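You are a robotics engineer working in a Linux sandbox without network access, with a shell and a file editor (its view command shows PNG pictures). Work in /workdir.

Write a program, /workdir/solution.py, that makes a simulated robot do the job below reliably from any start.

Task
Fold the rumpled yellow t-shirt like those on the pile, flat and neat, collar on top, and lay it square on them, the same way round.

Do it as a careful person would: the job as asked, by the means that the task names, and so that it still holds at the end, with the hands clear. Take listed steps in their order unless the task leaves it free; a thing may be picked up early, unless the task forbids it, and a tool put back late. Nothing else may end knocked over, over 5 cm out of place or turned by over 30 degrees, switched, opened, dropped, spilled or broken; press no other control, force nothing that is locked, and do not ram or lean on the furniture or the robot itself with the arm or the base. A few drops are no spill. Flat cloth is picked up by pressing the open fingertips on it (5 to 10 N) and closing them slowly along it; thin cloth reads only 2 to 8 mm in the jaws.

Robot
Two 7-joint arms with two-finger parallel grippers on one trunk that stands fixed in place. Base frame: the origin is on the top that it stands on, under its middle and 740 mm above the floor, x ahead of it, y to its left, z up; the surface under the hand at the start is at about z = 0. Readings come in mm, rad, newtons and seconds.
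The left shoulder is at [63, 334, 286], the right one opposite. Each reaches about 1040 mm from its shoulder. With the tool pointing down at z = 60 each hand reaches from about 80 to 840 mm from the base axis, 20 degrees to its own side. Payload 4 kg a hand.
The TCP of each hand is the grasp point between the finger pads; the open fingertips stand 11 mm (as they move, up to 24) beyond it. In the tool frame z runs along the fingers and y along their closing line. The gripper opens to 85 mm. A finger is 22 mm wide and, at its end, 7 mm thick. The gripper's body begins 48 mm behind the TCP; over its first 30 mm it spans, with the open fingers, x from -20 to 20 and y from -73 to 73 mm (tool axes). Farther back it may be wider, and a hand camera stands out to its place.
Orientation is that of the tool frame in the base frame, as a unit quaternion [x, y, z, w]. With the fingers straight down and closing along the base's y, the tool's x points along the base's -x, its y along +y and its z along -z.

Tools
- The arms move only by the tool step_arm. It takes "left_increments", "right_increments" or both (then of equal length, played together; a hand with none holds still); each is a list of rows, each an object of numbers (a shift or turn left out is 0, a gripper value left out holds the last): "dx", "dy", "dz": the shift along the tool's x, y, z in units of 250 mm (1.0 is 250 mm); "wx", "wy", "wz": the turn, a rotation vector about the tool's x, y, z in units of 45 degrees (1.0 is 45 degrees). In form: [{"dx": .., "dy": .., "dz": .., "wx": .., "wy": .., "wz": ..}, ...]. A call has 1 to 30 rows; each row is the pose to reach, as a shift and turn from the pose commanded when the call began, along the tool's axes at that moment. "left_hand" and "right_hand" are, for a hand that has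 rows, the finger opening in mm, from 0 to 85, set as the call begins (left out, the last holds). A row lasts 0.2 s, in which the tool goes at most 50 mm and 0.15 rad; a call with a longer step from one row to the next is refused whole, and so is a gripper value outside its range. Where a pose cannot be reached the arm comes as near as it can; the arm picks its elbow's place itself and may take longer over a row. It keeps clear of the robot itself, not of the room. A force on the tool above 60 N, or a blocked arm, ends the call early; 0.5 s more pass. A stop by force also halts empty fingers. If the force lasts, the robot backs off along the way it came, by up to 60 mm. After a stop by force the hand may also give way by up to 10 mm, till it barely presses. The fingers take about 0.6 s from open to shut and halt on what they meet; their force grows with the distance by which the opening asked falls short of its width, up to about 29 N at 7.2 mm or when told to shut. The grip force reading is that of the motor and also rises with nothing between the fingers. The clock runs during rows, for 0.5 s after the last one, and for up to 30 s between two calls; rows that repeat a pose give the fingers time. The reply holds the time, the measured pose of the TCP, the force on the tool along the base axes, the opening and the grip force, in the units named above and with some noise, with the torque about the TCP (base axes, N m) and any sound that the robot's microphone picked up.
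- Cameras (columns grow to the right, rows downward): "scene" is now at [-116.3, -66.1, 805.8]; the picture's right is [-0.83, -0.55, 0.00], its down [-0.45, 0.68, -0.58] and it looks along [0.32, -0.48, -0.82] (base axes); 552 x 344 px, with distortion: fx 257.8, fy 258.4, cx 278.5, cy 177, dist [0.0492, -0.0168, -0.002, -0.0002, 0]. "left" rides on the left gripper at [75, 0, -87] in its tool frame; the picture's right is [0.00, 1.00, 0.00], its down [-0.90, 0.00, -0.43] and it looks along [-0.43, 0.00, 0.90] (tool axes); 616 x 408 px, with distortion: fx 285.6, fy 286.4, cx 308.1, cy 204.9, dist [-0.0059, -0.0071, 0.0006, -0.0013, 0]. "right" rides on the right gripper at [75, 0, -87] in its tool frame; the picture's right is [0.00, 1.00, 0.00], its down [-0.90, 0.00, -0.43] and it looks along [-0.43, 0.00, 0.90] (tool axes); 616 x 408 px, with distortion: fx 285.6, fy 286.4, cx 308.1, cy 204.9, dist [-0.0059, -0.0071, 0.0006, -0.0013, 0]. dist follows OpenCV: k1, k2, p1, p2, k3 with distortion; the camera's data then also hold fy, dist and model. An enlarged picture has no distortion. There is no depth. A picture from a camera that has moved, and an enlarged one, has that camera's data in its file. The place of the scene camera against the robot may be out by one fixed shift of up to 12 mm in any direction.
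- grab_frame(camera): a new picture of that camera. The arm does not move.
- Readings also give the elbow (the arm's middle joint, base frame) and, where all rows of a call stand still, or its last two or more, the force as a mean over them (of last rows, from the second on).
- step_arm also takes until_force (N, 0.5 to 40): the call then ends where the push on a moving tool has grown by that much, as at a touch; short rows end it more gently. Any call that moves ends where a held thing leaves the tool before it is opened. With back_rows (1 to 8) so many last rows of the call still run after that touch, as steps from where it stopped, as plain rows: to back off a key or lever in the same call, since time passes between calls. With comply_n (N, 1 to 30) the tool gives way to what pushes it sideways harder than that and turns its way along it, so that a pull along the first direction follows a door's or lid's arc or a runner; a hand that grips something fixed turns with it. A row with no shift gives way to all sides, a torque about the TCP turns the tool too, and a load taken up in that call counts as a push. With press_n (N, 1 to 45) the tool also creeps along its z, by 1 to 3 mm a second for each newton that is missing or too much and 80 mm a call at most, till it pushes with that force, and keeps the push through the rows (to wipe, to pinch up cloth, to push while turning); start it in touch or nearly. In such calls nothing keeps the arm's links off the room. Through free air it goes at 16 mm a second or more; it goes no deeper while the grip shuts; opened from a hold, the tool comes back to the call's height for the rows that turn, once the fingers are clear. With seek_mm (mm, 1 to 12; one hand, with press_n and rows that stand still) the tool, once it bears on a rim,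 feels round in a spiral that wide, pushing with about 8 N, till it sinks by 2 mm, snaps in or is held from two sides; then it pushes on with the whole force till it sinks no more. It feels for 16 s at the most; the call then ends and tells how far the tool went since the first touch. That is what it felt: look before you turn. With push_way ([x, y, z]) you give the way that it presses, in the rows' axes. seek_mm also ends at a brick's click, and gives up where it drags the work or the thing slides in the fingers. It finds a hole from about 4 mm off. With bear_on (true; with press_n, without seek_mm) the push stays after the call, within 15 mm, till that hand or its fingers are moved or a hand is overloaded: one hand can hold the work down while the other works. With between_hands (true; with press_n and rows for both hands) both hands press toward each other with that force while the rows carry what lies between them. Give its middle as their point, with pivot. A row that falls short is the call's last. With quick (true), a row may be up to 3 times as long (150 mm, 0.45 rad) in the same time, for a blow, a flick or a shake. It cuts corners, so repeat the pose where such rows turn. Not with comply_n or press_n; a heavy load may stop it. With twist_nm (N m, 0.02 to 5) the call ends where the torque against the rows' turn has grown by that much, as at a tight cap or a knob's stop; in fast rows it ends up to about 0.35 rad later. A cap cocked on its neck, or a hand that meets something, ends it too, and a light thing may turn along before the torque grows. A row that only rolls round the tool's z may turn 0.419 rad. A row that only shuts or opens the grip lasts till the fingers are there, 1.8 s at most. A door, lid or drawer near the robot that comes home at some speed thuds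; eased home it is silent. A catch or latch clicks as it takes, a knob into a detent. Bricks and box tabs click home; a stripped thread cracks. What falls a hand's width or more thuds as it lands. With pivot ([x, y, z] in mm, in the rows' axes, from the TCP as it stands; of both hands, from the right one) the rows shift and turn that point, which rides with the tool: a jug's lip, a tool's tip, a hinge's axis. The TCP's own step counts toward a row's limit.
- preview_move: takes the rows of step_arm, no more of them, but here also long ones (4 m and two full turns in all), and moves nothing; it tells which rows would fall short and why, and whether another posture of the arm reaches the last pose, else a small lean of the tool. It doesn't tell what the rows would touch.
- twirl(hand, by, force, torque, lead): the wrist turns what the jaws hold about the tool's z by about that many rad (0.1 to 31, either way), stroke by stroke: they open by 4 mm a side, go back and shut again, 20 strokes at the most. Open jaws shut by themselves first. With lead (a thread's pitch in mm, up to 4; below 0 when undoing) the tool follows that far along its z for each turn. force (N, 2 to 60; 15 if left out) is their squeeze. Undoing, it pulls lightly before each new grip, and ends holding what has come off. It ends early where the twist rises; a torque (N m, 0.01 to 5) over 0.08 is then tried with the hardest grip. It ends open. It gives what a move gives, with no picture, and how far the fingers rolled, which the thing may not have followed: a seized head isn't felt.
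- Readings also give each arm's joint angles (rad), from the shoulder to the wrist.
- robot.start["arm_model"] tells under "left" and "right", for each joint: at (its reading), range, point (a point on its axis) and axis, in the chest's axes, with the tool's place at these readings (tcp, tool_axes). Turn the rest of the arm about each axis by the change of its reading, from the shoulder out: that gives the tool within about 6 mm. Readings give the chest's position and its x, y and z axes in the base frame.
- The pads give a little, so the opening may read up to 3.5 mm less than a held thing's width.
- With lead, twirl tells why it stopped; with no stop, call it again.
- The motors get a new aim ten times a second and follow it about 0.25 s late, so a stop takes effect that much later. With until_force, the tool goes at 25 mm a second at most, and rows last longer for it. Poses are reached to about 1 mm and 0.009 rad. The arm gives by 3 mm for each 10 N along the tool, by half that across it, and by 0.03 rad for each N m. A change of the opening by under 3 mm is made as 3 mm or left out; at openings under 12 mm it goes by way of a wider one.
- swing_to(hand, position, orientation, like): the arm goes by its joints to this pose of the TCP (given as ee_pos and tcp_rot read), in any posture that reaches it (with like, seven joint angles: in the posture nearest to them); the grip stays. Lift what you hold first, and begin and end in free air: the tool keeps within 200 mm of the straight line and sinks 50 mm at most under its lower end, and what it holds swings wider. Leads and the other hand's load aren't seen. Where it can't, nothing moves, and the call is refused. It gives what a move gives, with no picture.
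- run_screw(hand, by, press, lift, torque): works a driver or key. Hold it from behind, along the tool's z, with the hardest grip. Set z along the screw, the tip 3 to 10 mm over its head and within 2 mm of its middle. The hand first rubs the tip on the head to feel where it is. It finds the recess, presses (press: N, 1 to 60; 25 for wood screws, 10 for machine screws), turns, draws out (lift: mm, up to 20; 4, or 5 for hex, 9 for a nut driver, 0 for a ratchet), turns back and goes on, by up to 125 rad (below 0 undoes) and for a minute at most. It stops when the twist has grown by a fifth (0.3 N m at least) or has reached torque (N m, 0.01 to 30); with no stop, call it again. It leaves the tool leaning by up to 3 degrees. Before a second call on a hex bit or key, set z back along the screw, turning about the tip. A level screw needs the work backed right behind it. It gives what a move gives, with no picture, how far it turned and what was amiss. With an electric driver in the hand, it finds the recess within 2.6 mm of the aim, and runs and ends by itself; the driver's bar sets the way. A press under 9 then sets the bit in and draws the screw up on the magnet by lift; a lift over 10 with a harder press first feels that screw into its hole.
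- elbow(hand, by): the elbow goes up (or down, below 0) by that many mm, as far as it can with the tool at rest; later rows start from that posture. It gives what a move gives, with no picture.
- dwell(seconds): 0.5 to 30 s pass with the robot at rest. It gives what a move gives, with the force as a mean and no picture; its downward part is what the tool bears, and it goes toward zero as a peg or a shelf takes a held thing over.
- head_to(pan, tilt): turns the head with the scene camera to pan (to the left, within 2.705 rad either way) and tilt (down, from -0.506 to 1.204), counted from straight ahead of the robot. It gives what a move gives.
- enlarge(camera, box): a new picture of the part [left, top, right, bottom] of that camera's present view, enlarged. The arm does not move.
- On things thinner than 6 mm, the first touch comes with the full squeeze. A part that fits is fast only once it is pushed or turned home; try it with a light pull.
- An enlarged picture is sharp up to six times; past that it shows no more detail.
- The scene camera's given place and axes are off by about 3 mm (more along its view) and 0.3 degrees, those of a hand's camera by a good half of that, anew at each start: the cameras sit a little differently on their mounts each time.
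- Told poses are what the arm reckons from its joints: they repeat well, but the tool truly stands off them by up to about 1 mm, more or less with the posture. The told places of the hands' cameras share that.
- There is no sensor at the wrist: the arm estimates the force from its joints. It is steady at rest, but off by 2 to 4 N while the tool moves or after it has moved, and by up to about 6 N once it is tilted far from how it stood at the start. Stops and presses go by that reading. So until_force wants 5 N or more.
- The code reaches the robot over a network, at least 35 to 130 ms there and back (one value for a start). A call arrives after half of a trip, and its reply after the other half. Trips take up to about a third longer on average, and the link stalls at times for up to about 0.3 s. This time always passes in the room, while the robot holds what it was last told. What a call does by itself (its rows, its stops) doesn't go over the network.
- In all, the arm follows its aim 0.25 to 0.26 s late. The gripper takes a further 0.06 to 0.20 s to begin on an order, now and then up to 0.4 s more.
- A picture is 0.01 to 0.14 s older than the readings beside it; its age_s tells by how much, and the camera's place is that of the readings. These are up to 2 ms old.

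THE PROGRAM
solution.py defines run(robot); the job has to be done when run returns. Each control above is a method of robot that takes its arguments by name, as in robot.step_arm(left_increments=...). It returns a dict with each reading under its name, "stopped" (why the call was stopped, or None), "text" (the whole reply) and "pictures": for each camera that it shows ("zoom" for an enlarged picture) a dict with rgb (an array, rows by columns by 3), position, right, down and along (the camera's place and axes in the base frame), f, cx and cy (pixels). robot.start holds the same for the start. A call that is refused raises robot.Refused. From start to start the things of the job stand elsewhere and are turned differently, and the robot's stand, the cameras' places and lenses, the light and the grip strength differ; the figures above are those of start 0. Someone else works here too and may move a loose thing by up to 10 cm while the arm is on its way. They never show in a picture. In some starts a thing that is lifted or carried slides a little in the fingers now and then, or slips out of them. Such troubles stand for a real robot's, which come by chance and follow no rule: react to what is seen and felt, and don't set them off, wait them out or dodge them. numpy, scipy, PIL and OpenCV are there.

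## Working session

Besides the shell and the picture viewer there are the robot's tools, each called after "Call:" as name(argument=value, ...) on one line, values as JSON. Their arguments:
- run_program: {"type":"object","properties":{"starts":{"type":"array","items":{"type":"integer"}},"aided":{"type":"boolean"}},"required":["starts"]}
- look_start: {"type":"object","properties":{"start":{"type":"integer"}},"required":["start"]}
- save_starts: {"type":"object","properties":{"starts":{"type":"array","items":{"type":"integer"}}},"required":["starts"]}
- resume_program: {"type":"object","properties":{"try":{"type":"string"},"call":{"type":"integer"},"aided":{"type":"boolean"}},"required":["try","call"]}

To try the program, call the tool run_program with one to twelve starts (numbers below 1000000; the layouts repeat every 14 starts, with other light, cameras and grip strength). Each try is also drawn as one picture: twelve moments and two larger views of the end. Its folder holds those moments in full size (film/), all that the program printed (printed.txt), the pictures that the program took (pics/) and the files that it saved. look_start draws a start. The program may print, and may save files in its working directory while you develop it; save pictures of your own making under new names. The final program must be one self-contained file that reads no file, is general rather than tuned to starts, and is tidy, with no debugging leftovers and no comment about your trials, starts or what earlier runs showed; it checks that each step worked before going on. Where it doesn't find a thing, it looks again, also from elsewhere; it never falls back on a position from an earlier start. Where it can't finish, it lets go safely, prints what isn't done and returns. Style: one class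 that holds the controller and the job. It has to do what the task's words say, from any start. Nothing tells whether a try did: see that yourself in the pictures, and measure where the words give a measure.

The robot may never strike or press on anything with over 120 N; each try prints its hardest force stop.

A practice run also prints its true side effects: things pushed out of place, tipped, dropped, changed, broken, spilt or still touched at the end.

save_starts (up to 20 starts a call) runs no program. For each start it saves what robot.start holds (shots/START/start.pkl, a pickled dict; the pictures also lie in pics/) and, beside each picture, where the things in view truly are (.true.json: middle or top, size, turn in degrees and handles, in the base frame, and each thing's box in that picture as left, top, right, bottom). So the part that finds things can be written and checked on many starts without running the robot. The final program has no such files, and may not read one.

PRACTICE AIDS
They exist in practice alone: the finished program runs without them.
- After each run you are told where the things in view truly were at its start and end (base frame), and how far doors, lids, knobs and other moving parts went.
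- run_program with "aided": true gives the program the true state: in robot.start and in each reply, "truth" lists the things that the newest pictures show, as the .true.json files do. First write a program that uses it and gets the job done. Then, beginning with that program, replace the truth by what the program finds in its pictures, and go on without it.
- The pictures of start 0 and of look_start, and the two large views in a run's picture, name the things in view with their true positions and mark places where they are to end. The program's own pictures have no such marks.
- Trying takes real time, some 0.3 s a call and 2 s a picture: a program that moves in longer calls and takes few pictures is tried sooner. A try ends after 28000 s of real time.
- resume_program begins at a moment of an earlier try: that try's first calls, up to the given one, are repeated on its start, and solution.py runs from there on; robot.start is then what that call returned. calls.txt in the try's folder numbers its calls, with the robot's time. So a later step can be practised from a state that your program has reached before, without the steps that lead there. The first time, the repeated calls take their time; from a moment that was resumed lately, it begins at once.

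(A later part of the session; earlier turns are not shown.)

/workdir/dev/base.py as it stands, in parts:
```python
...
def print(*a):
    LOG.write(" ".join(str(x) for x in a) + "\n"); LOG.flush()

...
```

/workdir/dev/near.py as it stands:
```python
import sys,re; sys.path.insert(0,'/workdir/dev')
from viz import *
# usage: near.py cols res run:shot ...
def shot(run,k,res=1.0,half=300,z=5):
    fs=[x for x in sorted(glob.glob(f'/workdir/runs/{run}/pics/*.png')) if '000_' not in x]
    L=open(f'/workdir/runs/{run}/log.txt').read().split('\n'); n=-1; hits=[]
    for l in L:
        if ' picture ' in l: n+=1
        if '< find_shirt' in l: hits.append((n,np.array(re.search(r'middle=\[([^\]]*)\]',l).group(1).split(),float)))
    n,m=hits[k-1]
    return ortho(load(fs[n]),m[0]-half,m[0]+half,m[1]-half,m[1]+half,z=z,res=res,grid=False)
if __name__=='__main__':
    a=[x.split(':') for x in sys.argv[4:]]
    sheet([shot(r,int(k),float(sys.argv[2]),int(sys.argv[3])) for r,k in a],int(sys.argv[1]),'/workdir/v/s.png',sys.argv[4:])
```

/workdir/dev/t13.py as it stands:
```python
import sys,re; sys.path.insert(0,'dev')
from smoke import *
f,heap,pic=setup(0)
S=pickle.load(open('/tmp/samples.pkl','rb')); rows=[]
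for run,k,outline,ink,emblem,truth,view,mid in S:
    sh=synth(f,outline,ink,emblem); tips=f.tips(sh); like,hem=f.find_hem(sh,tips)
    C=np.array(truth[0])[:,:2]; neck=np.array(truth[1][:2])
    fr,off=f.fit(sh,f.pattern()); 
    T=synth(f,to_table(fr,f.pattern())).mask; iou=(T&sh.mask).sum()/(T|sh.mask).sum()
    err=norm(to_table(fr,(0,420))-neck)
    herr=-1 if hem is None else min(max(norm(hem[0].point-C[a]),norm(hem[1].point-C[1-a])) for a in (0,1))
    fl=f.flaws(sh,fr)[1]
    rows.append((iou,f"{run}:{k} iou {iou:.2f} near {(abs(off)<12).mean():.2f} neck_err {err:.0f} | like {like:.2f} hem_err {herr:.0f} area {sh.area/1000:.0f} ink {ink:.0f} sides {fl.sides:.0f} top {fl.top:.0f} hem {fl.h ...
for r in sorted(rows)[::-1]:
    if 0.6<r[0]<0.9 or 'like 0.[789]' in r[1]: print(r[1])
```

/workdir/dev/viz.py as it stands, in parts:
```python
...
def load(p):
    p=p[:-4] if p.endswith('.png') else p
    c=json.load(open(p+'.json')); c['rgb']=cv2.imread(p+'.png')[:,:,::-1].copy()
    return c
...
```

View /workdir/v/s.png

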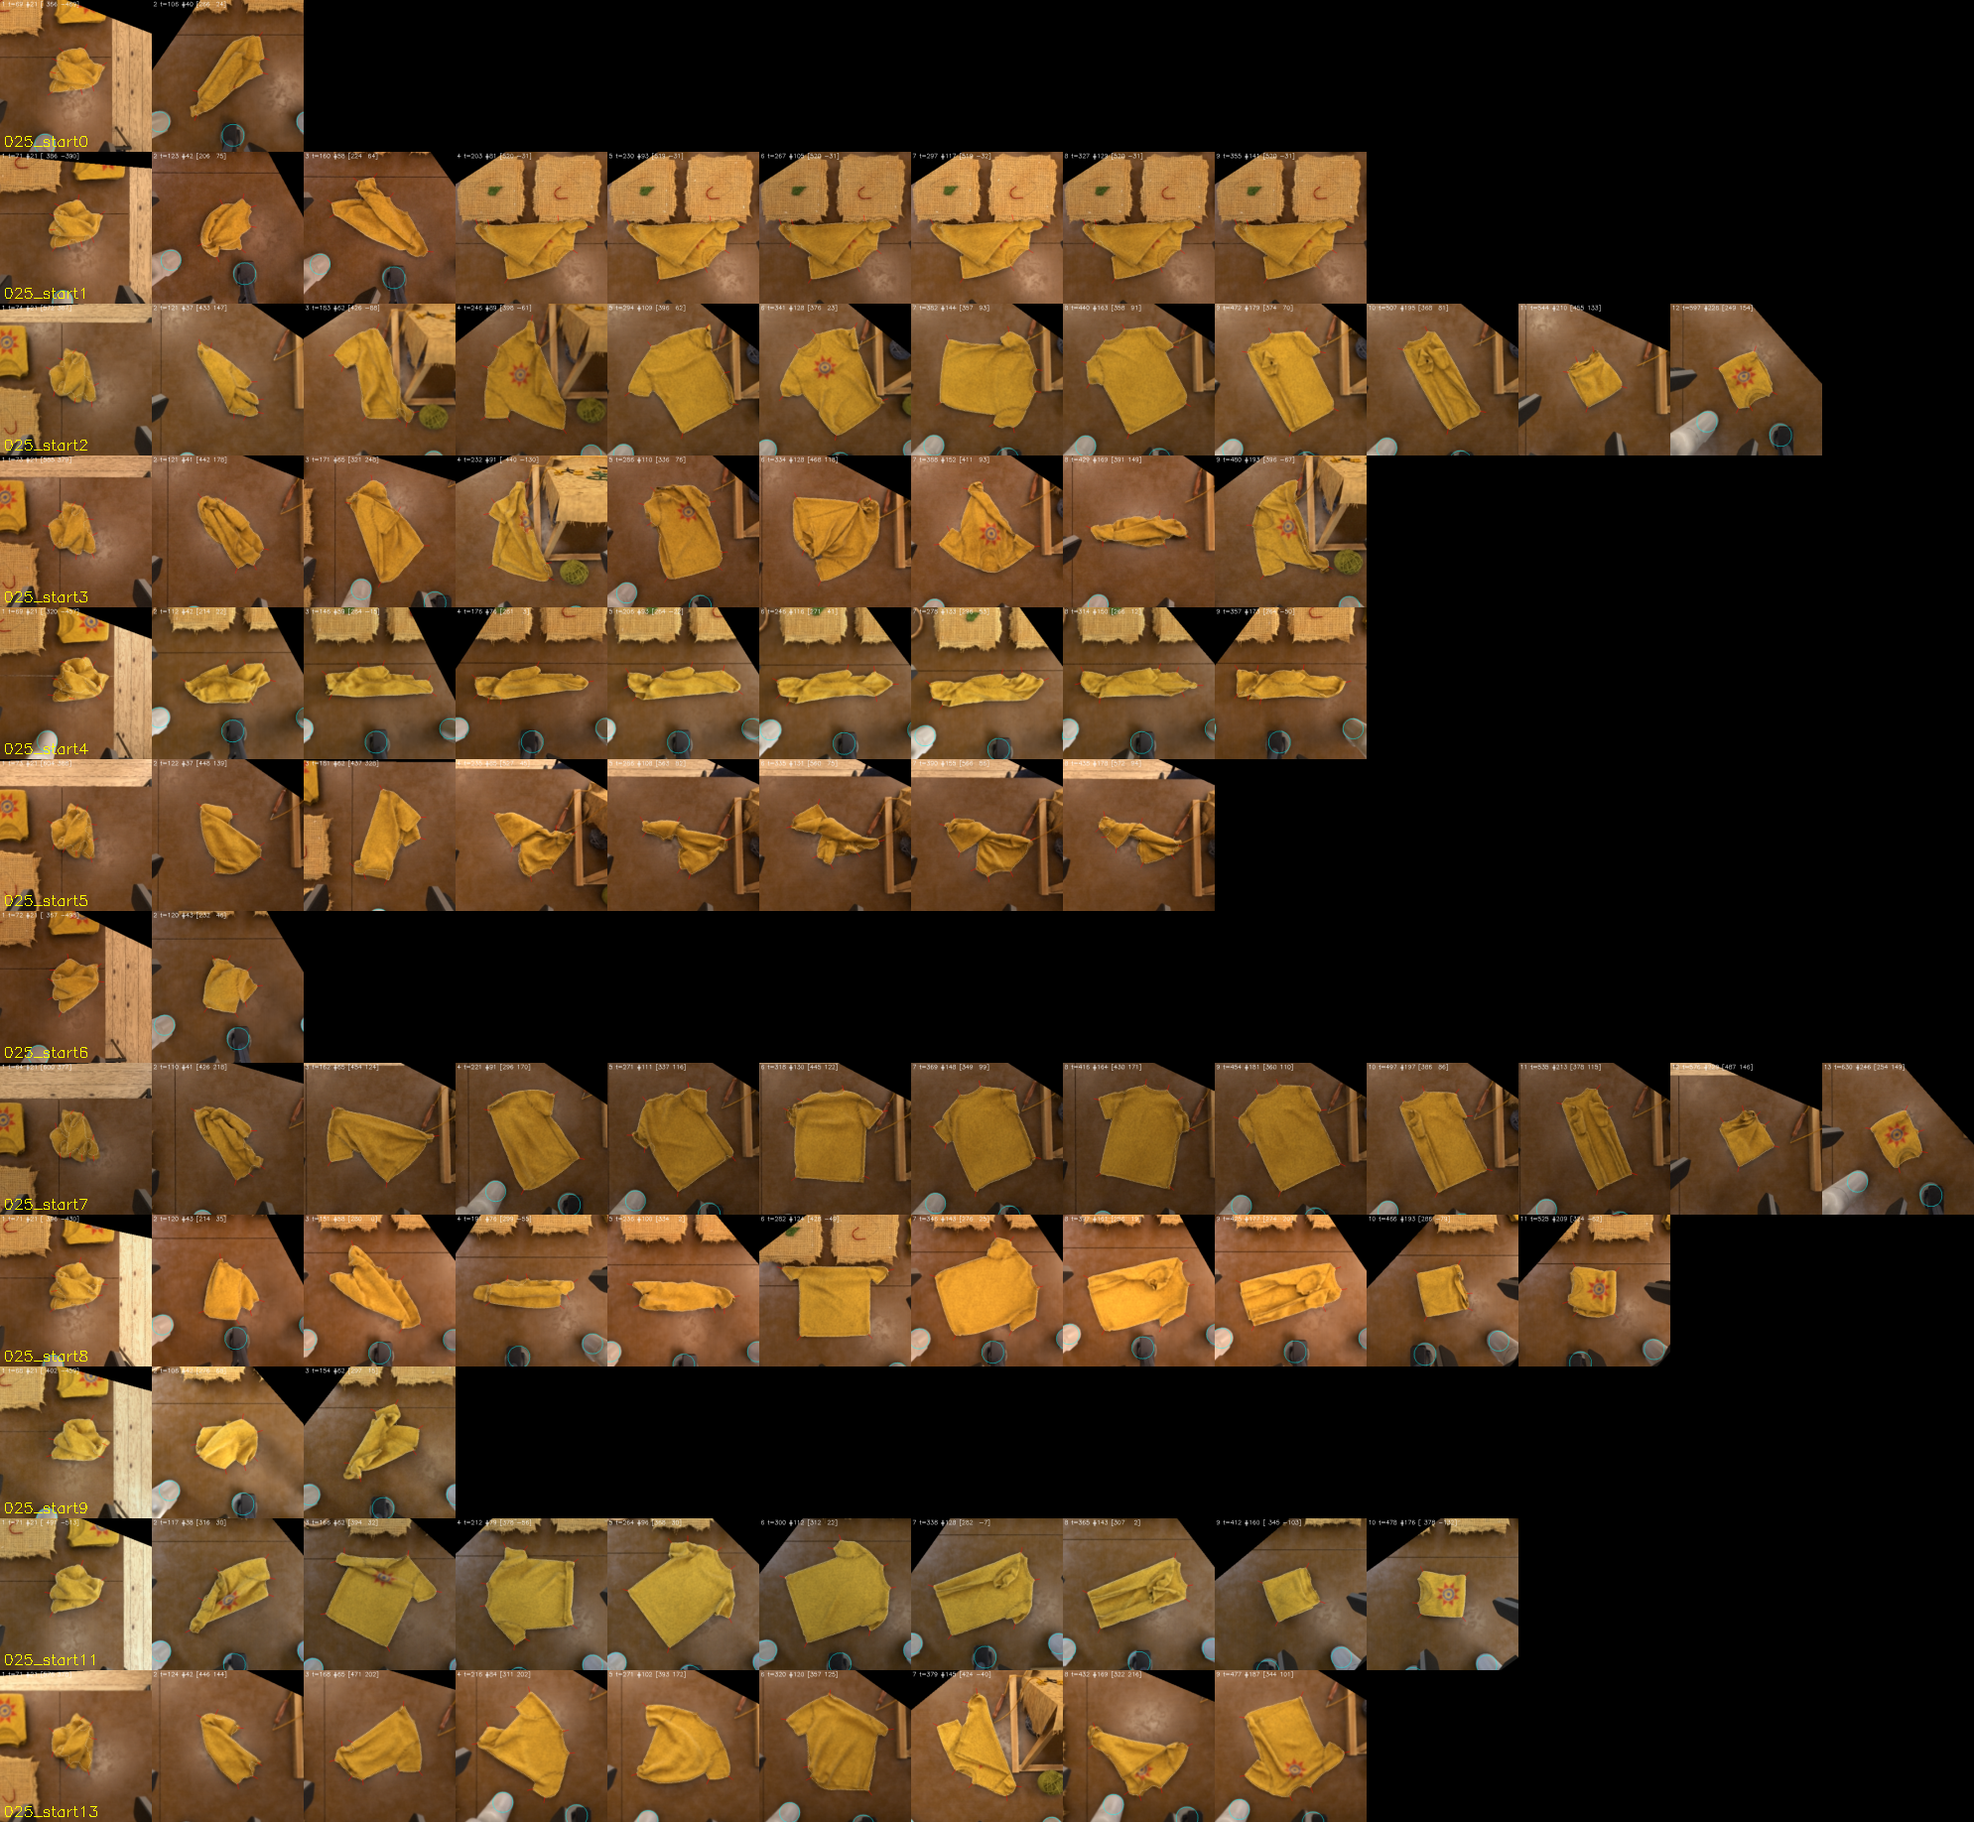

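```bash
cd /workdir; for r in 0 6 9 5; do echo "=== $r"; grep -n -m1 -B14 'TROUBLE' runs/025_start$r/log.txt | cut -c1-330; done
```

```text
=== 0
45-  #24 [77.1] step 3 {} |r [305, -379, 29] F=[1.0, -0.1, 4.6] w=39.6 g=0.6 j=[-0.1, 0.6, 0.0, 2.4, 0.3, 0.3, 0.4] 
46-  #25 [78.2] step 3 {'press_n': 7} |r [304, -379, 28] F=[0.5, 0.1, 5.5] w=39.6 g=0.4 j=[-0.1, 0.6, 0.0, 2.4, 0.3, 0.3, 0.4] 
47-  #26 [80.4] step 2 {'press_n': 7, 'right_hand': 0.0} |r [305, -380, 30] F=[1.4, -1.2, 7.0] w=4.8 g=28.8 j=[-0.1, 0.5, 0.0, 2.4, 0.3, 0.3, 0.4] 
48-   poses {'right': array([ 304.9 , -379.56,   28.  ,    3.75,   -0.11,   -0.08])}
49-  #27 [87.7] step 30 {} |r [206, 46, 158] F=[1.2, -0.4, 1.1] w=4.0 g=28.4 j=[0.7, 0.5, -0.6, 1.9, 0.3, 0.9, 0.7] 
50-  #28 [89.0] step 4 {} |r [110, 141, 35] F=[1.6, -0.9, 3.7] w=4.0 g=28.9 j=[1.2, 0.8, -0.5, 1.7, 0.5, 0.7, 0.4] 
51-  #29 [90.4] step 2 {'right_hand': 40.0} |r [111, 140, 33] F=[1.8, -0.6, 1.6] w=40.0 g=0.1 j=[1.2, 0.8, -0.5, 1.7, 0.5, 0.7, 0.4] 
52-  #30 [92.3] step 3 {} |r [111, 140, 113] F=[2.3, -1.5, 2.4] w=40.0 g=0.1 j=[1.1, 0.7, -0.5, 1.7, 0.4, 0.9, 0.4] 
53-  #31 [93.9] step 7 {'quick': True} |r [112, 136, 466] F=[0.4, -1.9, 1.5] w=40.0 g=0.0 j=[1.2, 0.3, -0.4, 1.0, 0.1, 1.7, 0.7] 
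54-    NOTE ['right hand out of reach, approached as far as the arm can: row 4 (row 4: the arm would meet the other arm; short by 25.0 mm and 0.035 rad)']
55-  #32 [94.6] step 3 {'quick': True} |r [112, 136, 466] F=[-0.1, -1.3, 1.8] w=40.0 g=0.1 j=[1.2, 0.3, -0.4, 1.0, 0.1, 1.8, 0.7] 
56-    NOTE ['right hand out of reach, approached as far as the arm can: row 1 (row 1: the arm would meet the other arm; short by 84.0 mm and 0.035 rad)']
57-  #33 [95.4] step 3 {'quick': True} |r [112, 136, 466] F=[0.0, -1.5, 2.0] w=40.0 g=0.1 j=[1.2, 0.3, -0.4, 1.0, 0.1, 1.8, 0.7] 
58-    NOTE ['right hand out of reach, approached as far as the arm can: row 1 (row 1: the arm would meet the other arm; short by 97.0 mm and 0.035 rad)']
59:  TROUBLE in draw_out an arm was held up
=== 6
78-  #46 [127.9] step 3 {} |r [235, -68, 27] F=[-2.9, 0.4, -0.3] w=40.3 g=0.0 j=[0.9, 0.6, -0.0, 2.3, 0.1, 0.3, -1.0] 
79-  #47 [129.3] step 3 {'press_n': 7} |r [235, -66, 24] F=[-0.8, 0.7, 5.7] w=40.6 g=0.7 j=[0.9, 0.6, -0.0, 2.3, 0.1, 0.3, -1.0] 
80-  #48 [131.1] step 2 {'press_n': 7, 'right_hand': 0.0} |r [236, -64, 26] F=[-0.4, 1.9, 7.0] w=2.9 g=30.7 j=[1.0, 0.6, -0.0, 2.3, 0.1, 0.3, -1.0] 
81-   poses {'right': array([234.34, -67.07,  28.  ,   3.23,   0.  ,   0.  ])}
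82-  #49 [137.7] step 30 {} |r [163, 114, 57] F=[0.5, -0.4, -0.1] w=2.9 g=30.7 j=[1.3, 0.7, -0.1, 1.8, 0.1, 0.7, -0.9] 
83-  #50 [138.4] step 1 {} |r [139, 138, 28] F=[0.8, 0.9, 2.4] w=2.9 g=30.7 j=[1.4, 0.8, -0.1, 1.7, 0.1, 0.6, -1.0] 
84-  #51 [139.8] step 2 {'right_hand': 40.0} |r [139, 137, 27] F=[-0.5, 1.7, 0.5] w=40.0 g=0.1 j=[1.4, 0.8, -0.1, 1.7, 0.1, 0.6, -1.0] 
85-  #52 [141.0] step 3 {} |r [140, 137, 107] F=[-0.3, 1.2, -0.7] w=40.0 g=0.0 j=[1.3, 0.6, -0.1, 1.7, 0.1, 0.8, -0.9] 
86-  #53 [141.9] step 7 {'quick': True} |r [140, 139, 178] F=[-2.3, 1.2, -3.2] w=40.0 g=0.1 j=[1.3, 0.5, -0.1, 1.6, 0.0, 1.0, -0.9] 
87-    NOTE ['right hand out of reach, approached as far as the arm can: row 1 (row 1: the arm would meet the other arm; short by 25.0 mm and 0.0 rad)']
88-  #54 [142.6] step 6 {'quick': True} |r [140, 138, 177] F=[-2.2, 1.5, -4.1] w=40.0 g=0.1 j=[1.3, 0.5, -0.1, 1.6, 0.0, 1.0, -0.9] 
89-    NOTE ['right hand out of reach, approached as far as the arm can: row 1 (row 1: the arm would meet the other arm; short by 101.0 mm and 0.0 rad)']
90-  #55 [143.4] step 6 {'quick': True} |r [140, 138, 177] F=[-2.3, 1.5, -4.2] w=40.0 g=0.0 j=[1.3, 0.5, -0.1, 1.6, 0.0, 1.0, -0.9] 
91-    NOTE ['right hand out of reach, approached as far as the arm can: row 1 (row 1: the arm would meet the other arm; short by 101.0 mm and 0.0 rad)']
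92:  TROUBLE in draw_out an arm was held up
=== 9
77-  #45 [118.0] step 3 {} |r [193, -1, 28] F=[0.3, 0.7, 1.4] w=40.4 g=0.1 j=[1.1, 0.6, -0.1, 2.2, 0.2, 0.4, -2.6] 
78-  #46 [119.2] step 3 {'press_n': 7} |r [192, -1, 26] F=[0.1, 0.6, 5.2] w=40.8 g=0.2 j=[1.1, 0.6, -0.1, 2.2, 0.2, 0.4, -2.7] 
79-  #47 [120.5] step 2 {'press_n': 7, 'right_hand': 0.0} |r [193, 0, 28] F=[1.0, 1.2, 6.1] w=4.0 g=24.1 j=[1.1, 0.6, -0.1, 2.2, 0.2, 0.4, -2.7] 
80-   poses {'right': array([192.35,  -1.08,  28.  ,   1.83,   0.  ,   0.  ])}
81-  #48 [127.9] step 30 {} |r [186, 92, 91] F=[1.7, -1.1, -0.3] w=4.0 g=24.4 j=[1.2, 0.6, -0.1, 1.8, 0.1, 0.7, -2.4] 
82-  #49 [129.3] step 2 {} |r [139, 138, 30] F=[1.8, 0.0, 1.0] w=4.0 g=23.6 j=[1.3, 0.8, -0.1, 1.7, 0.1, 0.6, -2.6] 
83-  #50 [130.6] step 2 {'right_hand': 40.0} |r [139, 138, 30] F=[1.7, 0.2, 0.3] w=40.0 g=0.0 j=[1.3, 0.8, -0.1, 1.7, 0.1, 0.6, -2.6] 
84-  #51 [132.6] step 3 {} |r [139, 140, 109] F=[0.8, 0.1, -1.1] w=40.0 g=0.1 j=[1.3, 0.6, -0.1, 1.7, 0.1, 0.8, -2.5] 
85-  #52 [133.4] step 7 {'quick': True} |r [140, 140, 182] F=[0.6, 1.5, -0.1] w=40.0 g=0.1 j=[1.3, 0.5, -0.1, 1.6, 0.0, 1.0, -2.5] 
86-    NOTE ['right hand out of reach, approached as far as the arm can: row 1 (row 1: the arm would meet the other arm; short by 22.0 mm and 0.0 rad)']
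87-  #53 [134.2] step 6 {'quick': True} |r [140, 140, 182] F=[0.5, 1.4, -0.1] w=40.0 g=0.0 j=[1.3, 0.5, -0.1, 1.6, 0.0, 1.0, -2.5] 
88-    NOTE ['right hand out of reach, approached as far as the arm can: row 1 (row 1: the arm would meet the other arm; short by 100.0 mm and 0.0 rad)']
89-  #54 [134.9] step 6 {'quick': True} |r [140, 140, 182] F=[0.5, 1.4, -0.2] w=40.0 g=0.0 j=[1.3, 0.5, -0.1, 1.6, 0.0, 1.0, -2.5] 
90-    NOTE ['right hand out of reach, approached as far as the arm can: row 1 (row 1: the arm would meet the other arm; short by 100.0 mm and 0.0 rad)']
91:  TROUBLE in draw_out an arm was held up
=== 5
321-    NOTE ["stopped in row 20 (left hand): the force on the tool changed by as much as was asked; the commanded pose now lies on the row's line, as far along as the tool got"]
322-  #187 [464.0] step 1 {} |l [400, 329, 486] F=[0.5, -1.3, -0.6] w=3.2 g=38.6 j=[0.2, 0.1, 0.3, 1.2, -0.0, 1.9, -1.4] |r [401, -75, 486] F=[-2.7, 0.7, 1.3] w=3.2 g=35.4 j=[0.7, 0.3, 0.2, 1.0, -0.2, 1.8, 1.2] 
323-   < lift 402.50
324-[464s 3010r] > lay_down (402.50, 420, ((0.37, 1.94), (0.37, -1.20), (0.67, 2.24), (0.67, -0.90), (0.97, 2.54), (0.97, -0.60), (1.27, 2.84), (1.27, -0.30), (1.57, 3.14)))
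325-[464s 3012r] > finish_lay ({cost=30.02}, [358.49 143.84])
326-  #188 [472.5] step 30 {} |l [478, 395, 34] F=[-0.8, 0.5, 2.3] w=2.8 g=39.4 j=[-0.1, 0.7, 0.0, 1.9, -0.0, 0.5, -0.1] |r [102, 246, 34] F=[2.5, 0.7, -2.3] w=3.2 g=34.9 j=[1.1, 0.8, -0.3, 1.8, 0.1, 0.1, -0.9] 
327-  #189 [474.0] step 2 {'left_hand': 40.0, 'right_hand': 40.0} |l [478, 395, 33] F=[0.2, 1.1, 0.8] w=40.0 g=0.1 j=[-0.1, 0.7, 0.0, 1.9, -0.0, 0.5, -0.1] |r [101, 246, 34] F=[-1.1, 0.5, 1.1] w=40.0 g=0.0 j=[1.1, 0.8, -0.4, 1.8, 0.1, 0.1, -0.9] 
328-  #190 [476.0] step 3 {} |l [478, 395, 113] F=[-0.1, 1.3, -1.3] w=40.0 g=0.0 j=[-0.1, 0.5, 0.0, 1.9, -0.0, 0.8, -0.1] |r [102, 247, 112] F=[-1.2, 0.4, -2.4] w=40.0 g=0.1 j=[1.1, 0.7, -0.4, 1.8, 0.1, 0.3, -0.9] 
329-  #191 [479.5] step 8 {'quick': True} |l [477, 394, 244] F=[0.5, 0.6, -1.8] w=40.0 g=0.1 j=[0.6, 0.5, 1.2, 1.7, -0.6, 1.3, 0.5] |r [101, 246, 243] F=[-0.3, -0.5, -1.5] w=40.0 g=0.1 j=[1.0, 0.5, -0.5, 1.6, 0.0, 0.6, -0.9] 
330-    NOTE ['left hand out of reach, approached as far as the arm can: row 2 (row 2: the arm would meet the other arm; short by 62.0 mm and 0.105 rad)', 'right hand out of reach, approached as far as the arm can: row 2 (row 2: the arm would meet the other arm; short by 62.0 mm and 0.0 rad)']
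331-  #192 [480.3] step 7 {'quick': True} |l [478, 394, 244] F=[0.7, 0.6, -1.6] w=40.0 g=0.0 j=[0.6, 0.5, 1.2, 1.7, -0.6, 1.3, 0.5] |r [103, 246, 252] F=[-2.6, 1.2, -0.8] w=40.0 g=0.0 j=[1.0, 0.5, -0.5, 1.6, 0.0, 0.7, -0.9] 
332-    NOTE ['left hand out of reach, approached as far as the arm can: row 1 (row 1: the arm would meet the other arm; short by 27.0 mm and 0.052 rad)', 'right hand out of reach, approached as far as the arm can: row 1 (row 1: the arm would meet the other arm; short by 18.0 mm and 0.0 rad)']
333-  #193 [481.0] step 6 {'quick': True} |l [478, 394, 244] F=[0.6, 0.5, -1.8] w=40.0 g=0.1 j=[0.6, 0.5, 1.2, 1.7, -0.6, 1.3, 0.5] |r [103, 246, 252] F=[-1.4, 1.7, -1.1] w=40.0 g=0.0 j=[1.0, 0.5, -0.5, 1.6, 0.0, 0.7, -0.9] STOPPED stopped in row 1 (left hand): the arm was blocked (arm near the other arm); the commanded pose is 
334-    NOTE ['left hand out of reach, approached as far as the arm can: row 1 (row 1: the arm would meet the other arm; short by 96.0 mm and 0.157 rad)', 'right hand out of reach, approached as far as the arm can: row 1 (row 1: the arm would meet the other arm; short by 87.0 mm and 0.105 rad)', 'stopped in row 1 (left hand): th
335:  TROUBLE in finish_lay an arm was held up
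```

```bash
cd /workdir; export OMP_NUM_THREADS=1; python3 dev/t13.py 2>&1 | head -80; cat dev/t12.py; cat dev/t2.py | head -40
```

```text
024_start9:4 iou 0.90 near 0.77 neck_err 6 | like 0.76 hem_err 33 area 133 ink 0 sides 43 top 9 hem 63 slv 26
025_start7:7 iou 0.89 near 0.67 neck_err 8 | like 0.99 hem_err 22 area 132 ink 0 sides 5 top 7 hem 19 slv 57
024_start1:4 iou 0.88 near 0.70 neck_err 6 | like 1.00 hem_err 23 area 129 ink 5064 sides 4 top 7 hem 40 slv 23
025_start2:6 iou 0.88 near 0.68 neck_err 1 | like 0.87 hem_err 18 area 129 ink 4996 sides 51 top 6 hem 82 slv 34
024_start7:4 iou 0.88 near 0.64 neck_err 14 | like 0.99 hem_err 15 area 129 ink 4748 sides 9 top 10 hem 24 slv 74
025_start2:5 iou 0.87 near 0.62 neck_err 10 | like 0.78 hem_err 19 area 129 ink 0 sides 41 top 10 hem 70 slv 38
024_start11:5 iou 0.86 near 0.65 neck_err 2 | like 0.95 hem_err 49 area 128 ink 0 sides 5 top 11 hem 47 slv 27
024_start11:4 iou 0.86 near 0.60 neck_err 11 | like 0.98 hem_err 42 area 127 ink 0 sides 4 top 10 hem 45 slv 34
024_start11:6 iou 0.86 near 0.62 neck_err 4 | like 1.00 hem_err 54 area 127 ink 0 sides 5 top 9 hem 43 slv 41
025_start7:6 iou 0.86 near 0.60 neck_err 27 | like 0.99 hem_err 36 area 126 ink 0 sides 8 top 23 hem 43 slv 50
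024_start0:4 iou 0.86 near 0.61 neck_err 9 | like 0.97 hem_err 21 area 126 ink 5232 sides 5 top 9 hem 35 slv 70
024_start2:7 iou 0.86 near 0.54 neck_err 15 | like 0.91 hem_err 49 area 125 ink 0 sides 18 top 6 hem 38 slv 46
024_start4:6 iou 0.85 near 0.60 neck_err 16 | like 0.97 hem_err 29 area 125 ink 0 sides 10 top 12 hem 53 slv 57
024_start11:8 iou 0.85 near 0.60 neck_err 6 | like 0.98 hem_err 54 area 125 ink 0 sides 7 top 8 hem 49 slv 43
024_start11:7 iou 0.85 near 0.60 neck_err 6 | like 0.97 hem_err 50 area 126 ink 0 sides 7 top 8 hem 49 slv 47
024_start4:7 iou 0.84 near 0.56 neck_err 18 | like 0.96 hem_err 23 area 124 ink 0 sides 15 top 8 hem 46 slv 48
024_start0:7 iou 0.84 near 0.61 neck_err 10 | like 0.95 hem_err 29 area 124 ink 0 sides 21 top 7 hem 51 slv 16
025_start13:6 iou 0.84 near 0.56 neck_err 19 | like 0.73 hem_err 372 area 124 ink 0 sides 58 top 18 hem 42 slv 91
024_start7:6 iou 0.83 near 0.65 neck_err 6 | like 0.94 hem_err 43 area 123 ink 0 sides 6 top 12 hem 61 slv 13
025_start7:5 iou 0.83 near 0.54 neck_err 17 | like 0.94 hem_err 30 area 122 ink 0 sides 11 top 21 hem 35 slv 70
025_start11:4 iou 0.83 near 0.51 neck_err 6 | like 0.93 hem_err 36 area 121 ink 0 sides 16 top 12 hem 46 slv 28
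024_start2:6 iou 0.83 near 0.49 neck_err 11 | like 0.91 hem_err 39 area 121 ink 0 sides 14 top 9 hem 47 slv 63
024_start4:8 iou 0.83 near 0.56 neck_err 16 | like 0.94 hem_err 347 area 122 ink 0 sides 17 top 6 hem 58 slv 47
025_start11:3 iou 0.83 near 0.68 neck_err 69 | like 1.00 hem_err 10 area 123 ink 3408 sides 7 top 58 hem 28 slv 9
025_start13:9 iou 0.83 near 0.48 neck_err 32 | like 0.90 hem_err 18 area 122 ink 4384 sides 49 top 13 hem 75 slv 40
024_start2:8 iou 0.82 near 0.59 neck_err 3 | like 0.88 hem_err 306 area 122 ink 4940 sides 15 top 21 hem 57 slv 42
024_start0:6 iou 0.82 near 0.59 neck_err 13 | like 0.87 hem_err 342 area 121 ink 0 sides 15 top 9 hem 68 slv 28
024_start9:8 iou 0.82 near 0.65 neck_err 15 | like 0.88 hem_err 17 area 122 ink 0 sides 44 top 14 hem 84 slv 116
024_start7:5 iou 0.81 near 0.52 neck_err 8 | like 1.00 hem_err 48 area 119 ink 0 sides 8 top 9 hem 65 slv 41
024_start3:4 iou 0.81 near 0.42 neck_err 7 | like 0.84 hem_err 34 area 120 ink 0 sides 47 top 11 hem 74 slv 58
024_start2:4 iou 0.81 near 0.46 neck_err 58 | like 0.87 hem_err 29 area 118 ink 3800 sides 51 top 6 hem 82 slv 51
024_start4:5 iou 0.81 near 0.52 neck_err 84 | like 0.97 hem_err 6 area 118 ink 2492 sides 22 top 19 hem 61 slv 25
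024_start2:5 iou 0.80 near 0.45 neck_err 9 | like 0.94 hem_err 32 area 118 ink 0 sides 14 top 10 hem 47 slv 80
024_start0:5 iou 0.80 near 0.52 neck_err 7 | like 0.99 hem_err 34 area 118 ink 0 sides 8 top 14 hem 65 slv 61
024_start4:4 iou 0.80 near 0.56 neck_err 87 | like 0.98 hem_err 2 area 118 ink 2460 sides 24 top 18 hem 68 slv 26
024_start7:8 iou 0.80 near 0.53 neck_err 8 | like 0.98 hem_err 44 area 117 ink 0 sides 11 top 7 hem 61 slv 67
024_start7:7 iou 0.79 near 0.45 neck_err 8 | like 0.97 hem_err 55 area 116 ink 0 sides 8 top 9 hem 58 slv 58
024_start11:3 iou 0.79 near 0.50 neck_err 17 | like 0.99 hem_err 7 area 117 ink 3120 sides 8 top 37 hem 56 slv 11
024_start3:6 iou 0.78 near 0.43 neck_err 31 | like 0.98 hem_err 52 area 115 ink 0 sides 4 top 15 hem 36 slv 87
024_start3:5 iou 0.78 near 0.46 neck_err 33 | like 0.98 hem_err 52 area 114 ink 0 sides 10 top 14 hem 30 slv 93
024_start3:7 iou 0.77 near 0.48 neck_err 31 | like 0.96 hem_err 57 area 113 ink 0 sides 7 top 20 hem 38 slv 87
024_start3:8 iou 0.77 near 0.38 neck_err 19 | like 0.93 hem_err 51 area 113 ink 0 sides 5 top 17 hem 45 slv 83
025_start7:4 iou 0.75 near 0.53 neck_err 7 | like 0.92 hem_err 39 area 111 ink 0 sides 37 top 19 hem 76 slv 120
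025_start3:6 iou 0.73 near 0.44 neck_err 12 | like 0.75 hem_err 296 area 106 ink 316 sides 94 top 9 hem 101 slv 45
025_start2:4 iou 0.73 near 0.54 neck_err 17 | like 0.69 hem_err 354 area 107 ink 4932 sides 137 top 10 hem 110 slv 5
025_start8:6 iou 0.72 near 0.62 neck_err 169 | like 0.98 hem_err 12 area 107 ink 0 sides 47 top 17 hem 108 slv 8
025_start13:5 iou 0.70 near 0.33 neck_err 307 | like 0.86 hem_err 264 area 104 ink 0 sides 97 top 22 hem 118 slv 44
024_start0:3 iou 0.70 near 0.59 neck_err 186 | like 1.00 hem_err 6 area 103 ink 0 sides 59 top 21 hem 112 slv 26
025_start3:5 iou 0.69 near 0.37 neck_err 124 | like 0.80 hem_err 362 area 103 ink 3724 sides 53 top 12 hem 79 slv 101
025_start13:4 iou 0.67 near 0.29 neck_err 319 | like 0.86 hem_err 183 area 100 ink 0 sides 115 top 34 hem 136 slv 44
024_start1:3 iou 0.63 near 0.60 neck_err 159 | like 0.99 hem_err 3 area 95 ink 0 sides 93 top 20 hem 141 slv 57
import sys,re; sys.path.insert(0,'dev')
from off import *
f,heap,pic=setup(0)
S=[]
for run in sorted(glob.glob('runs/02[1-5]_*'))+sorted(glob.glob('runs/03[3-9]_*')):
    if not os.path.exists(run+'/log.txt'): continue
    fs=[x for x in sorted(glob.glob(f'{run}/pics/*.png')) if '/000_' not in x]
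    n=-1; truth=None; k=0; folding=False
    for l in open(run+'/log.txt'):
        if ' picture ' in l: n+=1; truth=None
        if 'TRUTH [[' in l: truth=eval(re.search(r'\[\[.*\]\]',l).group(0)), eval(re.search(r'\]\] (\[.*\])',l).group(1)), l.split()[-2]
        if '> fold_sides' in l: folding=True
        if '< find_shirt' in l:
            k+=1
            if folding or truth is None or n>=len(fs): continue
            m=np.array(re.search(r'middle=\[([^\]]*)\]',l).group(1).split(),float)
            th=[t for t in f.yellow_things(load(fs[n]),5) if norm(t.middle-m)<60]
            if th and th[0].area>70000:
                t=th[0]; S.append((run[5:],k,t.outline,t.ink,t.emblem,truth,cv2.getRectSubPix(t.view.astype(np.uint8),(340,340),px(t.middle)),t.middle))
pickle.dump(S,open('/tmp/samples.pkl','wb')); print(len(S))
import sys; sys.path.insert(0,'dev')
from off import *
def detail(f,p,tall=TALL):
    hs=list(p.poses)
    for i in range(len(p.poses[hs[0]])):
        S=[];o=[]
        for h in hs:
            q=p.poses[h][i]; s,c,j=f.posture(h,q[None],tall); S.append(s); o.append(f"{h[0]} {q} c={c[0]:.1f} j={j[0]}")
        print('   ',i,*o,('crowd %.1f'%f.crowding(*S)[0,0]) if len(hs)>1 else '')
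if __name__=='__main__':
    f,heap,pic=setup(0); half=94.5
    for fr in ([70,0,0],[90,0,0],[110,0,0]):
        fr=np.array(fr,float)
        p=f.plan_either_way(f.half_tracks(fr,[(half-16,14),(16-half,14)],LENGTH),0.1); print('half',fr,p.cost); detail(f,p)
```

```bash
cd /workdir; grep -E '\|l ' runs/025_start6/log.txt | sed -n 1,14p | cut -c1-200; echo; grep -E '\|l ' runs/025_start0/log.txt | sed -n 1,10p | cut -c1-200; echo; grep -h -B1 'would meet' runs/02[4-9]*/log.txt runs/03*/log.txt | cut -c1-260 | grep -v '^--' | awk 'NR%2==1{a=$0} NR%2==0{print a; print substr($0,1,170)}' | head -60
```

```text
  #2 [4.7] step 11 {} |l [202, 203, 540] F=[0.2, -1.9, -1.7] w=85.1 g=0.0 j=[0.5, -0.4, -0.2, 1.4, -0.0, 1.8, 2.5] |r [232, -412, 540] F=[1.4, -0.9, -1.3] w=85.1 g=0.0 j=[0.1, -0.4, 0.3, 1.4, 0.1, 1.8
  #3 [13.5] swin 0 {'hand': 'left'} |l [129, 507, 540] F=[0.8, 0.4, -1.2] w=85.1 g=0.0 j=[-1.2, -0.4, 0.0, 1.5, 0.0, 1.8, -0.0] 
  #39 [117.3] swin 0 {'hand': 'left'} |l [158, 168, 540] F=[-0.1, 0.6, -2.0] w=85.1 g=0.1 j=[1.0, -0.4, -0.0, 1.5, -0.0, 1.8, 0.0] 
  #40 [118.1] step 1 {'quick': True, 'left_hand': 85.0} |l [185, 125, 540] F=[-0.3, -0.2, -1.7] w=85.1 g=0.0 j=[1.0, -0.3, -0.0, 1.4, -0.0, 1.7, 0.0] 
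  #41 [118.8] step 1 {} |l [184, 125, 540] F=[-0.7, 0.3, -1.6] w=85.1 g=0.1 j=[1.0, -0.3, -0.0, 1.4, -0.0, 1.7, 0.0] 
  #43 [119.7] step 1 {'quick': True} |l [158, 168, 540] F=[-0.3, 0.1, -0.6] w=85.1 g=0.0 j=[1.0, -0.5, -0.0, 1.5, -0.0, 1.8, 0.0] 
  #56 [144.8] step 2 {'left_hand': 40.0, 'right_hand': 40.0} |l [158, 168, 542] F=[-1.6, -0.8, 2.3] w=40.6 g=1.2 j=[1.0, -0.4, -0.0, 1.5, -0.0, 1.8, 0.0] |r [140, 138, 177] F=[-1.5, 1.2, -1.0] w=40.0 
  #57 [145.6] step 16 {} |l [159, 168, 542] F=[-1.0, -0.5, 3.0] w=40.6 g=1.2 j=[1.0, -0.4, 0.0, 1.5, -0.0, 1.8, 0.0] |r [140, 138, 177] F=[-1.6, 2.0, -0.7] w=40.0 g=0.0 j=[1.3, 0.5, -0.1, 1.6, 0.0, 1.
  #58 [146.4] step 16 {} |l [158, 168, 541] F=[-1.7, 0.1, 2.2] w=40.6 g=0.8 j=[1.0, -0.4, 0.0, 1.5, -0.0, 1.8, 0.0] |r [140, 138, 177] F=[-1.6, 1.9, -0.7] w=40.0 g=0.1 j=[1.3, 0.5, -0.1, 1.6, 0.0, 1.0
  #59 [147.2] step 16 {} |l [159, 168, 541] F=[-1.4, 0.4, 2.5] w=40.6 g=1.0 j=[1.0, -0.4, 0.0, 1.5, -0.0, 1.8, 0.0] |r [140, 138, 177] F=[-1.6, 1.8, -0.8] w=40.0 g=0.1 j=[1.3, 0.5, -0.1, 1.6, 0.0, 1.0

  #2 [4.3] step 13 {} |l [208, 213, 539] F=[2.3, 0.3, 0.6] w=85.1 g=0.1 j=[0.8, -0.4, -0.0, 1.5, 0.1, 1.8, 2.3] |r [228, -420, 541] F=[-0.3, 0.1, 2.2] w=85.1 g=0.0 j=[-0.1, -0.4, 0.3, 1.4, 0.0, 1.8, -
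  #3 [11.8] swin 0 {'hand': 'left'} |l [129, 507, 540] F=[1.9, 1.3, 1.7] w=85.1 g=0.0 j=[-1.2, -0.4, 0.0, 1.5, 0.0, 1.8, -0.0] 
  #34 [96.7] step 2 {'left_hand': 40.0, 'right_hand': 40.0} |l [129, 507, 540] F=[0.6, 1.0, 0.7] w=40.5 g=0.1 j=[-1.2, -0.4, 0.0, 1.5, 0.0, 1.8, -0.0] |r [112, 136, 466] F=[-0.2, -1.3, 1.9] w=40.0 g=0
  #35 [99.5] step 8 {} |l [128, 507, 541] F=[-0.7, 0.0, 1.4] w=40.5 g=0.1 j=[-1.0, -0.4, -0.0, 1.4, 0.2, 1.9, -0.2] |r [81, -141, 539] F=[0.1, 0.6, 0.0] w=40.0 g=0.1 j=[1.0, -0.4, -0.1, 1.4, -0.2, 1.8

  #31 [93.9] step 7 {'quick': True} |r [112, 136, 466] F=[0.4, -1.9, 1.5] w=40.0 g=0.0 j=[1.2, 0.3, -0.4, 1.0, 0.1, 1.7, 0.7] 
    NOTE ['right hand out of reach, approached as far as the arm can: row 4 (row 4: the arm would meet the other arm; short by 25.0 mm and 0.035 rad)']
  #32 [94.6] step 3 {'quick': True} |r [112, 136, 466] F=[-0.1, -1.3, 1.8] w=40.0 g=0.1 j=[1.2, 0.3, -0.4, 1.0, 0.1, 1.8, 0.7] 
    NOTE ['right hand out of reach, approached as far as the arm can: row 1 (row 1: the arm would meet the other arm; short by 84.0 mm and 0.035 rad)']
  #33 [95.4] step 3 {'quick': True} |r [112, 136, 466] F=[0.0, -1.5, 2.0] w=40.0 g=0.1 j=[1.2, 0.3, -0.4, 1.0, 0.1, 1.8, 0.7] 
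    NOTE ['right hand out of reach, approached as far as the arm can: row 1 (row 1: the arm would meet the other arm; short by 97.0 mm and 0.035 rad)']
  #191 [479.5] step 8 {'quick': True} |l [477, 394, 244] F=[0.5, 0.6, -1.8] w=40.0 g=0.1 j=[0.6, 0.5, 1.2, 1.7, -0.6, 1.3, 0.5] |r [101, 246, 243] F=[-0.3, -0.5, -1.5] w=40.0 g=0.1 j=[1.0, 0.5, -0.5, 1.6, 0.0, 0.6, -0.9] 
    NOTE ['left hand out of reach, approached as far as the arm can: row 2 (row 2: the arm would meet the other arm; short by 62.0 mm and 0.105 rad)', 'right hand out of 
  #192 [480.3] step 7 {'quick': True} |l [478, 394, 244] F=[0.7, 0.6, -1.6] w=40.0 g=0.0 j=[0.6, 0.5, 1.2, 1.7, -0.6, 1.3, 0.5] |r [103, 246, 252] F=[-2.6, 1.2, -0.8] w=40.0 g=0.0 j=[1.0, 0.5, -0.5, 1.6, 0.0, 0.7, -0.9] 
    NOTE ['left hand out of reach, approached as far as the arm can: row 1 (row 1: the arm would meet the other arm; short by 27.0 mm and 0.052 rad)', 'right hand out of 
  #193 [481.0] step 6 {'quick': True} |l [478, 394, 244] F=[0.6, 0.5, -1.8] w=40.0 g=0.1 j=[0.6, 0.5, 1.2, 1.7, -0.6, 1.3, 0.5] |r [103, 246, 252] F=[-1.4, 1.7, -1.1] w=40.0 g=0.0 j=[1.0, 0.5, -0.5, 1.6, 0.0, 0.7, -0.9] STOPPED stopped in row 1 (left hand): th
    NOTE ['left hand out of reach, approached as far as the arm can: row 1 (row 1: the arm would meet the other arm; short by 96.0 mm and 0.157 rad)', 'right hand out of 
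  #195 [482.9] step 14 {} |l [477, 394, 290] F=[0.2, -0.2, -1.4] w=40.0 g=0.1 j=[0.5, 0.5, 1.2, 1.6, -0.5, 1.5, 0.5] |r [103, 246, 277] F=[-1.3, 1.4, -0.8] w=40.0 g=0.0 j=[1.0, 0.4, -0.5, 1.6, 0.0, 0.7, -0.9] 
    NOTE ['right hand out of reach, approached as far as the arm can: row 1 (row 1: the arm would meet the other arm; short by 21.0 mm and 0.0 rad)']
  #196 [483.7] step 14 {} |l [478, 394, 297] F=[0.8, 1.8, -1.5] w=40.0 g=0.0 j=[0.5, 0.5, 1.2, 1.6, -0.5, 1.5, 0.5] |r [103, 246, 286] F=[-1.3, 1.4, -0.6] w=40.0 g=0.1 j=[1.0, 0.4, -0.5, 1.5, 0.0, 0.8, -0.9] 
    NOTE ['left hand out of reach, approached as far as the arm can: row 1 (row 1: the arm would meet the other arm; short by 19.0 mm and 0.017 rad)', 'right hand out of 
  #197 [484.5] step 14 {} |l [477, 394, 305] F=[1.4, 0.9, -0.9] w=40.0 g=0.0 j=[0.5, 0.5, 1.2, 1.5, -0.5, 1.5, 0.4] |r [103, 246, 286] F=[-1.3, 1.4, -0.8] w=40.0 g=0.1 j=[1.0, 0.4, -0.5, 1.5, 0.0, 0.8, -0.9] 
    NOTE ['left hand out of reach, approached as far as the arm can: row 1 (row 1: the arm would meet the other arm; short by 18.0 mm and 0.017 rad)', 'right hand out of 
  #53 [141.9] step 7 {'quick': True} |r [140, 139, 178] F=[-2.3, 1.2, -3.2] w=40.0 g=0.1 j=[1.3, 0.5, -0.1, 1.6, 0.0, 1.0, -0.9] 
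    NOTE ['right hand out of reach, approached as far as the arm can: row 1 (row 1: the arm would meet the other arm; short by 25.0 mm and 0.0 rad)']
  #54 [142.6] step 6 {'quick': True} |r [140, 138, 177] F=[-2.2, 1.5, -4.1] w=40.0 g=0.1 j=[1.3, 0.5, -0.1, 1.6, 0.0, 1.0, -0.9] 
    NOTE ['right hand out of reach, approached as far as the arm can: row 1 (row 1: the arm would meet the other arm; short by 101.0 mm and 0.0 rad)']
  #55 [143.4] step 6 {'quick': True} |r [140, 138, 177] F=[-2.3, 1.5, -4.2] w=40.0 g=0.0 j=[1.3, 0.5, -0.1, 1.6, 0.0, 1.0, -0.9] 
    NOTE ['right hand out of reach, approached as far as the arm can: row 1 (row 1: the arm would meet the other arm; short by 101.0 mm and 0.0 rad)']
  #57 [145.6] step 16 {} |l [159, 168, 542] F=[-1.0, -0.5, 3.0] w=40.6 g=1.2 j=[1.0, -0.4, 0.0, 1.5, -0.0, 1.8, 0.0] |r [140, 138, 177] F=[-1.6, 2.0, -0.7] w=40.0 g=0.0 j=[1.3, 0.5, -0.1, 1.6, 0.0, 1.0, -0.9] 
    NOTE ['right hand out of reach, approached as far as the arm can: row 1 (row 1: the arm would meet the other arm; short by 34.0 mm and 0.14 rad)', 'the right forearm 
  #58 [146.4] step 16 {} |l [158, 168, 541] F=[-1.7, 0.1, 2.2] w=40.6 g=0.8 j=[1.0, -0.4, 0.0, 1.5, -0.0, 1.8, 0.0] |r [140, 138, 177] F=[-1.6, 1.9, -0.7] w=40.0 g=0.1 j=[1.3, 0.5, -0.1, 1.6, 0.0, 1.0, -0.9] 
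    NOTE ['right hand out of reach, approached as far as the arm can: row 1 (row 1: the arm would meet the other arm; short by 34.0 mm and 0.14 rad)', 'the right forearm 
  #59 [147.2] step 16 {} |l [159, 168, 541] F=[-1.4, 0.4, 2.5] w=40.6 g=1.0 j=[1.0, -0.4, 0.0, 1.5, -0.0, 1.8, 0.0] |r [140, 138, 177] F=[-1.6, 1.8, -0.8] w=40.0 g=0.1 j=[1.3, 0.5, -0.1, 1.6, 0.0, 1.0, -0.9] 
    NOTE ['right hand out of reach, approached as far as the arm can: row 1 (row 1: the arm would meet the other arm; short by 34.0 mm and 0.14 rad)']
  #52 [133.4] step 7 {'quick': True} |r [140, 140, 182] F=[0.6, 1.5, -0.1] w=40.0 g=0.1 j=[1.3, 0.5, -0.1, 1.6, 0.0, 1.0, -2.5] 
    NOTE ['right hand out of reach, approached as far as the arm can: row 1 (row 1: the arm would meet the other arm; short by 22.0 mm and 0.0 rad)']
  #53 [134.2] step 6 {'quick': True} |r [140, 140, 182] F=[0.5, 1.4, -0.1] w=40.0 g=0.0 j=[1.3, 0.5, -0.1, 1.6, 0.0, 1.0, -2.5] 
    NOTE ['right hand out of reach, approached as far as the arm can: row 1 (row 1: the arm would meet the other arm; short by 100.0 mm and 0.0 rad)']
  #54 [134.9] step 6 {'quick': True} |r [140, 140, 182] F=[0.5, 1.4, -0.2] w=40.0 g=0.0 j=[1.3, 0.5, -0.1, 1.6, 0.0, 1.0, -2.5] 
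    NOTE ['right hand out of reach, approached as far as the arm can: row 1 (row 1: the arm would meet the other arm; short by 100.0 mm and 0.0 rad)']
```

```bash
cd /workdir; python3 - <<'P'
import pickle,numpy as np
s=pickle.load(open('shots/6/start.pkl','rb'))
for k,v in s.items():
    if k not in('pictures','text','arm_model'): print(k,v)
for j in s['arm_model']['left'].items(): print(j)
P
sed -n 1,12p runs/025_start6/calls.txt | cut -c1-200; ls runs/025_start6 runs/025_start6/film
```

```text
stopped None
time 0.0
left_ee_pos [459.2, -27.4, 364.6]
left_tcp_rot [-0.001, 1.0, 0.0, 0.0]
left_ft_force [0.0, 0.0, 0.0]
left_moment [0.0, 0.0, 0.0]
left_width 85.1
left_gripper_force 0.0
left_joint angles [0.632, 0.569, -0.209, 0.906, 0.113, 1.674, 2.342]
left_elbow [245.1, 201.0, 641.1]
right_ee_pos [457.9, -519.5, 361.0]
right_tcp_rot [0.0, 1.0, -0.001, 0.001]
right_ft_force [0.0, 0.0, 0.0]
right_moment [0.0, 0.0, 0.0]
right_width 85.1
right_gripper_force 0.1
right_joint angles [0.148, 0.377, 0.913, 1.342, -0.297, 1.56, -2.41]
right_elbow [219.0, -314.3, 674.8]
chest position [-0.1, 0.1, 285.8]
chest axes [[1.0, 0.0, 0.0], [0.0, 1.0, 0.0], [0.0, 0.0, 1.0]]
head pan, tilt [-1.105, 0.86]
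('at', [0.63216, 0.56968, -0.20961, 0.90652, 0.11362, 1.67447, 2.34258])
('range', [[-3.05433, 3.05433], [-2.19911, 2.19911], [-3.05433, 3.05433], [0.03491, 2.53073], [-3.05433, 3.05433], [-2.04204, 2.04204], [-3.05433, 3.05433]])
('point', [[60.0, 330.0, -128.3], [63.2, 334.3, 0.0], [158.5, 272.4, 177.2], [245.4, 201.0, 355.1], [385.6, 48.3, 377.4], [459.1, -27.2, 388.4], [459.1, -27.3, 221.0]])
('axis', [[0.0, 0.0, -1.0], [0.5909, 0.8068, 0.0], [0.4351, -0.3187, 0.8421], [0.7193, 0.6856, -0.1122], [0.6947, -0.7118, 0.1039], [0.7156, 0.6985, 0.0006], [0.0007, 0.0002, -1.0]])
('slides', [False, False, False, False, False, False, False])
('tcp', [459.2, -27.3, 78.9])
('tool_axes', [[-1.0, -0.0016, -0.0007], [-0.0016, 1.0, 0.0002], [0.0007, 0.0002, -1.0]])
1 1.1 s dwell
2 4.7 s step_arm
3 13.5 s swing_to
4 22.6 s swing_to
5 24.4 s head_to
6 24.5 s grab_frame
7 27.9 s swing_to
8 29.3 s step_arm
9 30.1 s step_arm
10 30.2 s grab_frame
11 31.6 s step_arm
12 32.7 s swing_to
runs/025_start6:
calls.txt
film
film.png
log.txt
pics
printed.txt
room.png
shot01.png
shot02.png
solution.py
state.pkl

runs/025_start6/film:
00_0s.png
01_23s.png
02_24s.png
03_36s.png
04_76s.png
05_81s.png
06_95s.png
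07_101s.png
08_117s.png
09_131s.png
10_138s.png
11_147s.png
```

```bash
cd /workdir; rm -f v/s.png; python3 dev/near.py 4 1.25 290 025_start7:9 025_start7:10 025_start7:11 025_start7:12 025_start8:7 025_start8:8 025_start8:9 025_start8:10 025_start11:6 025_start11:7 025_start11:8 025_start11:9 025_start2:8 025_start2:9 025_start2:10 025_start2:11
```

```text
(no output)
```

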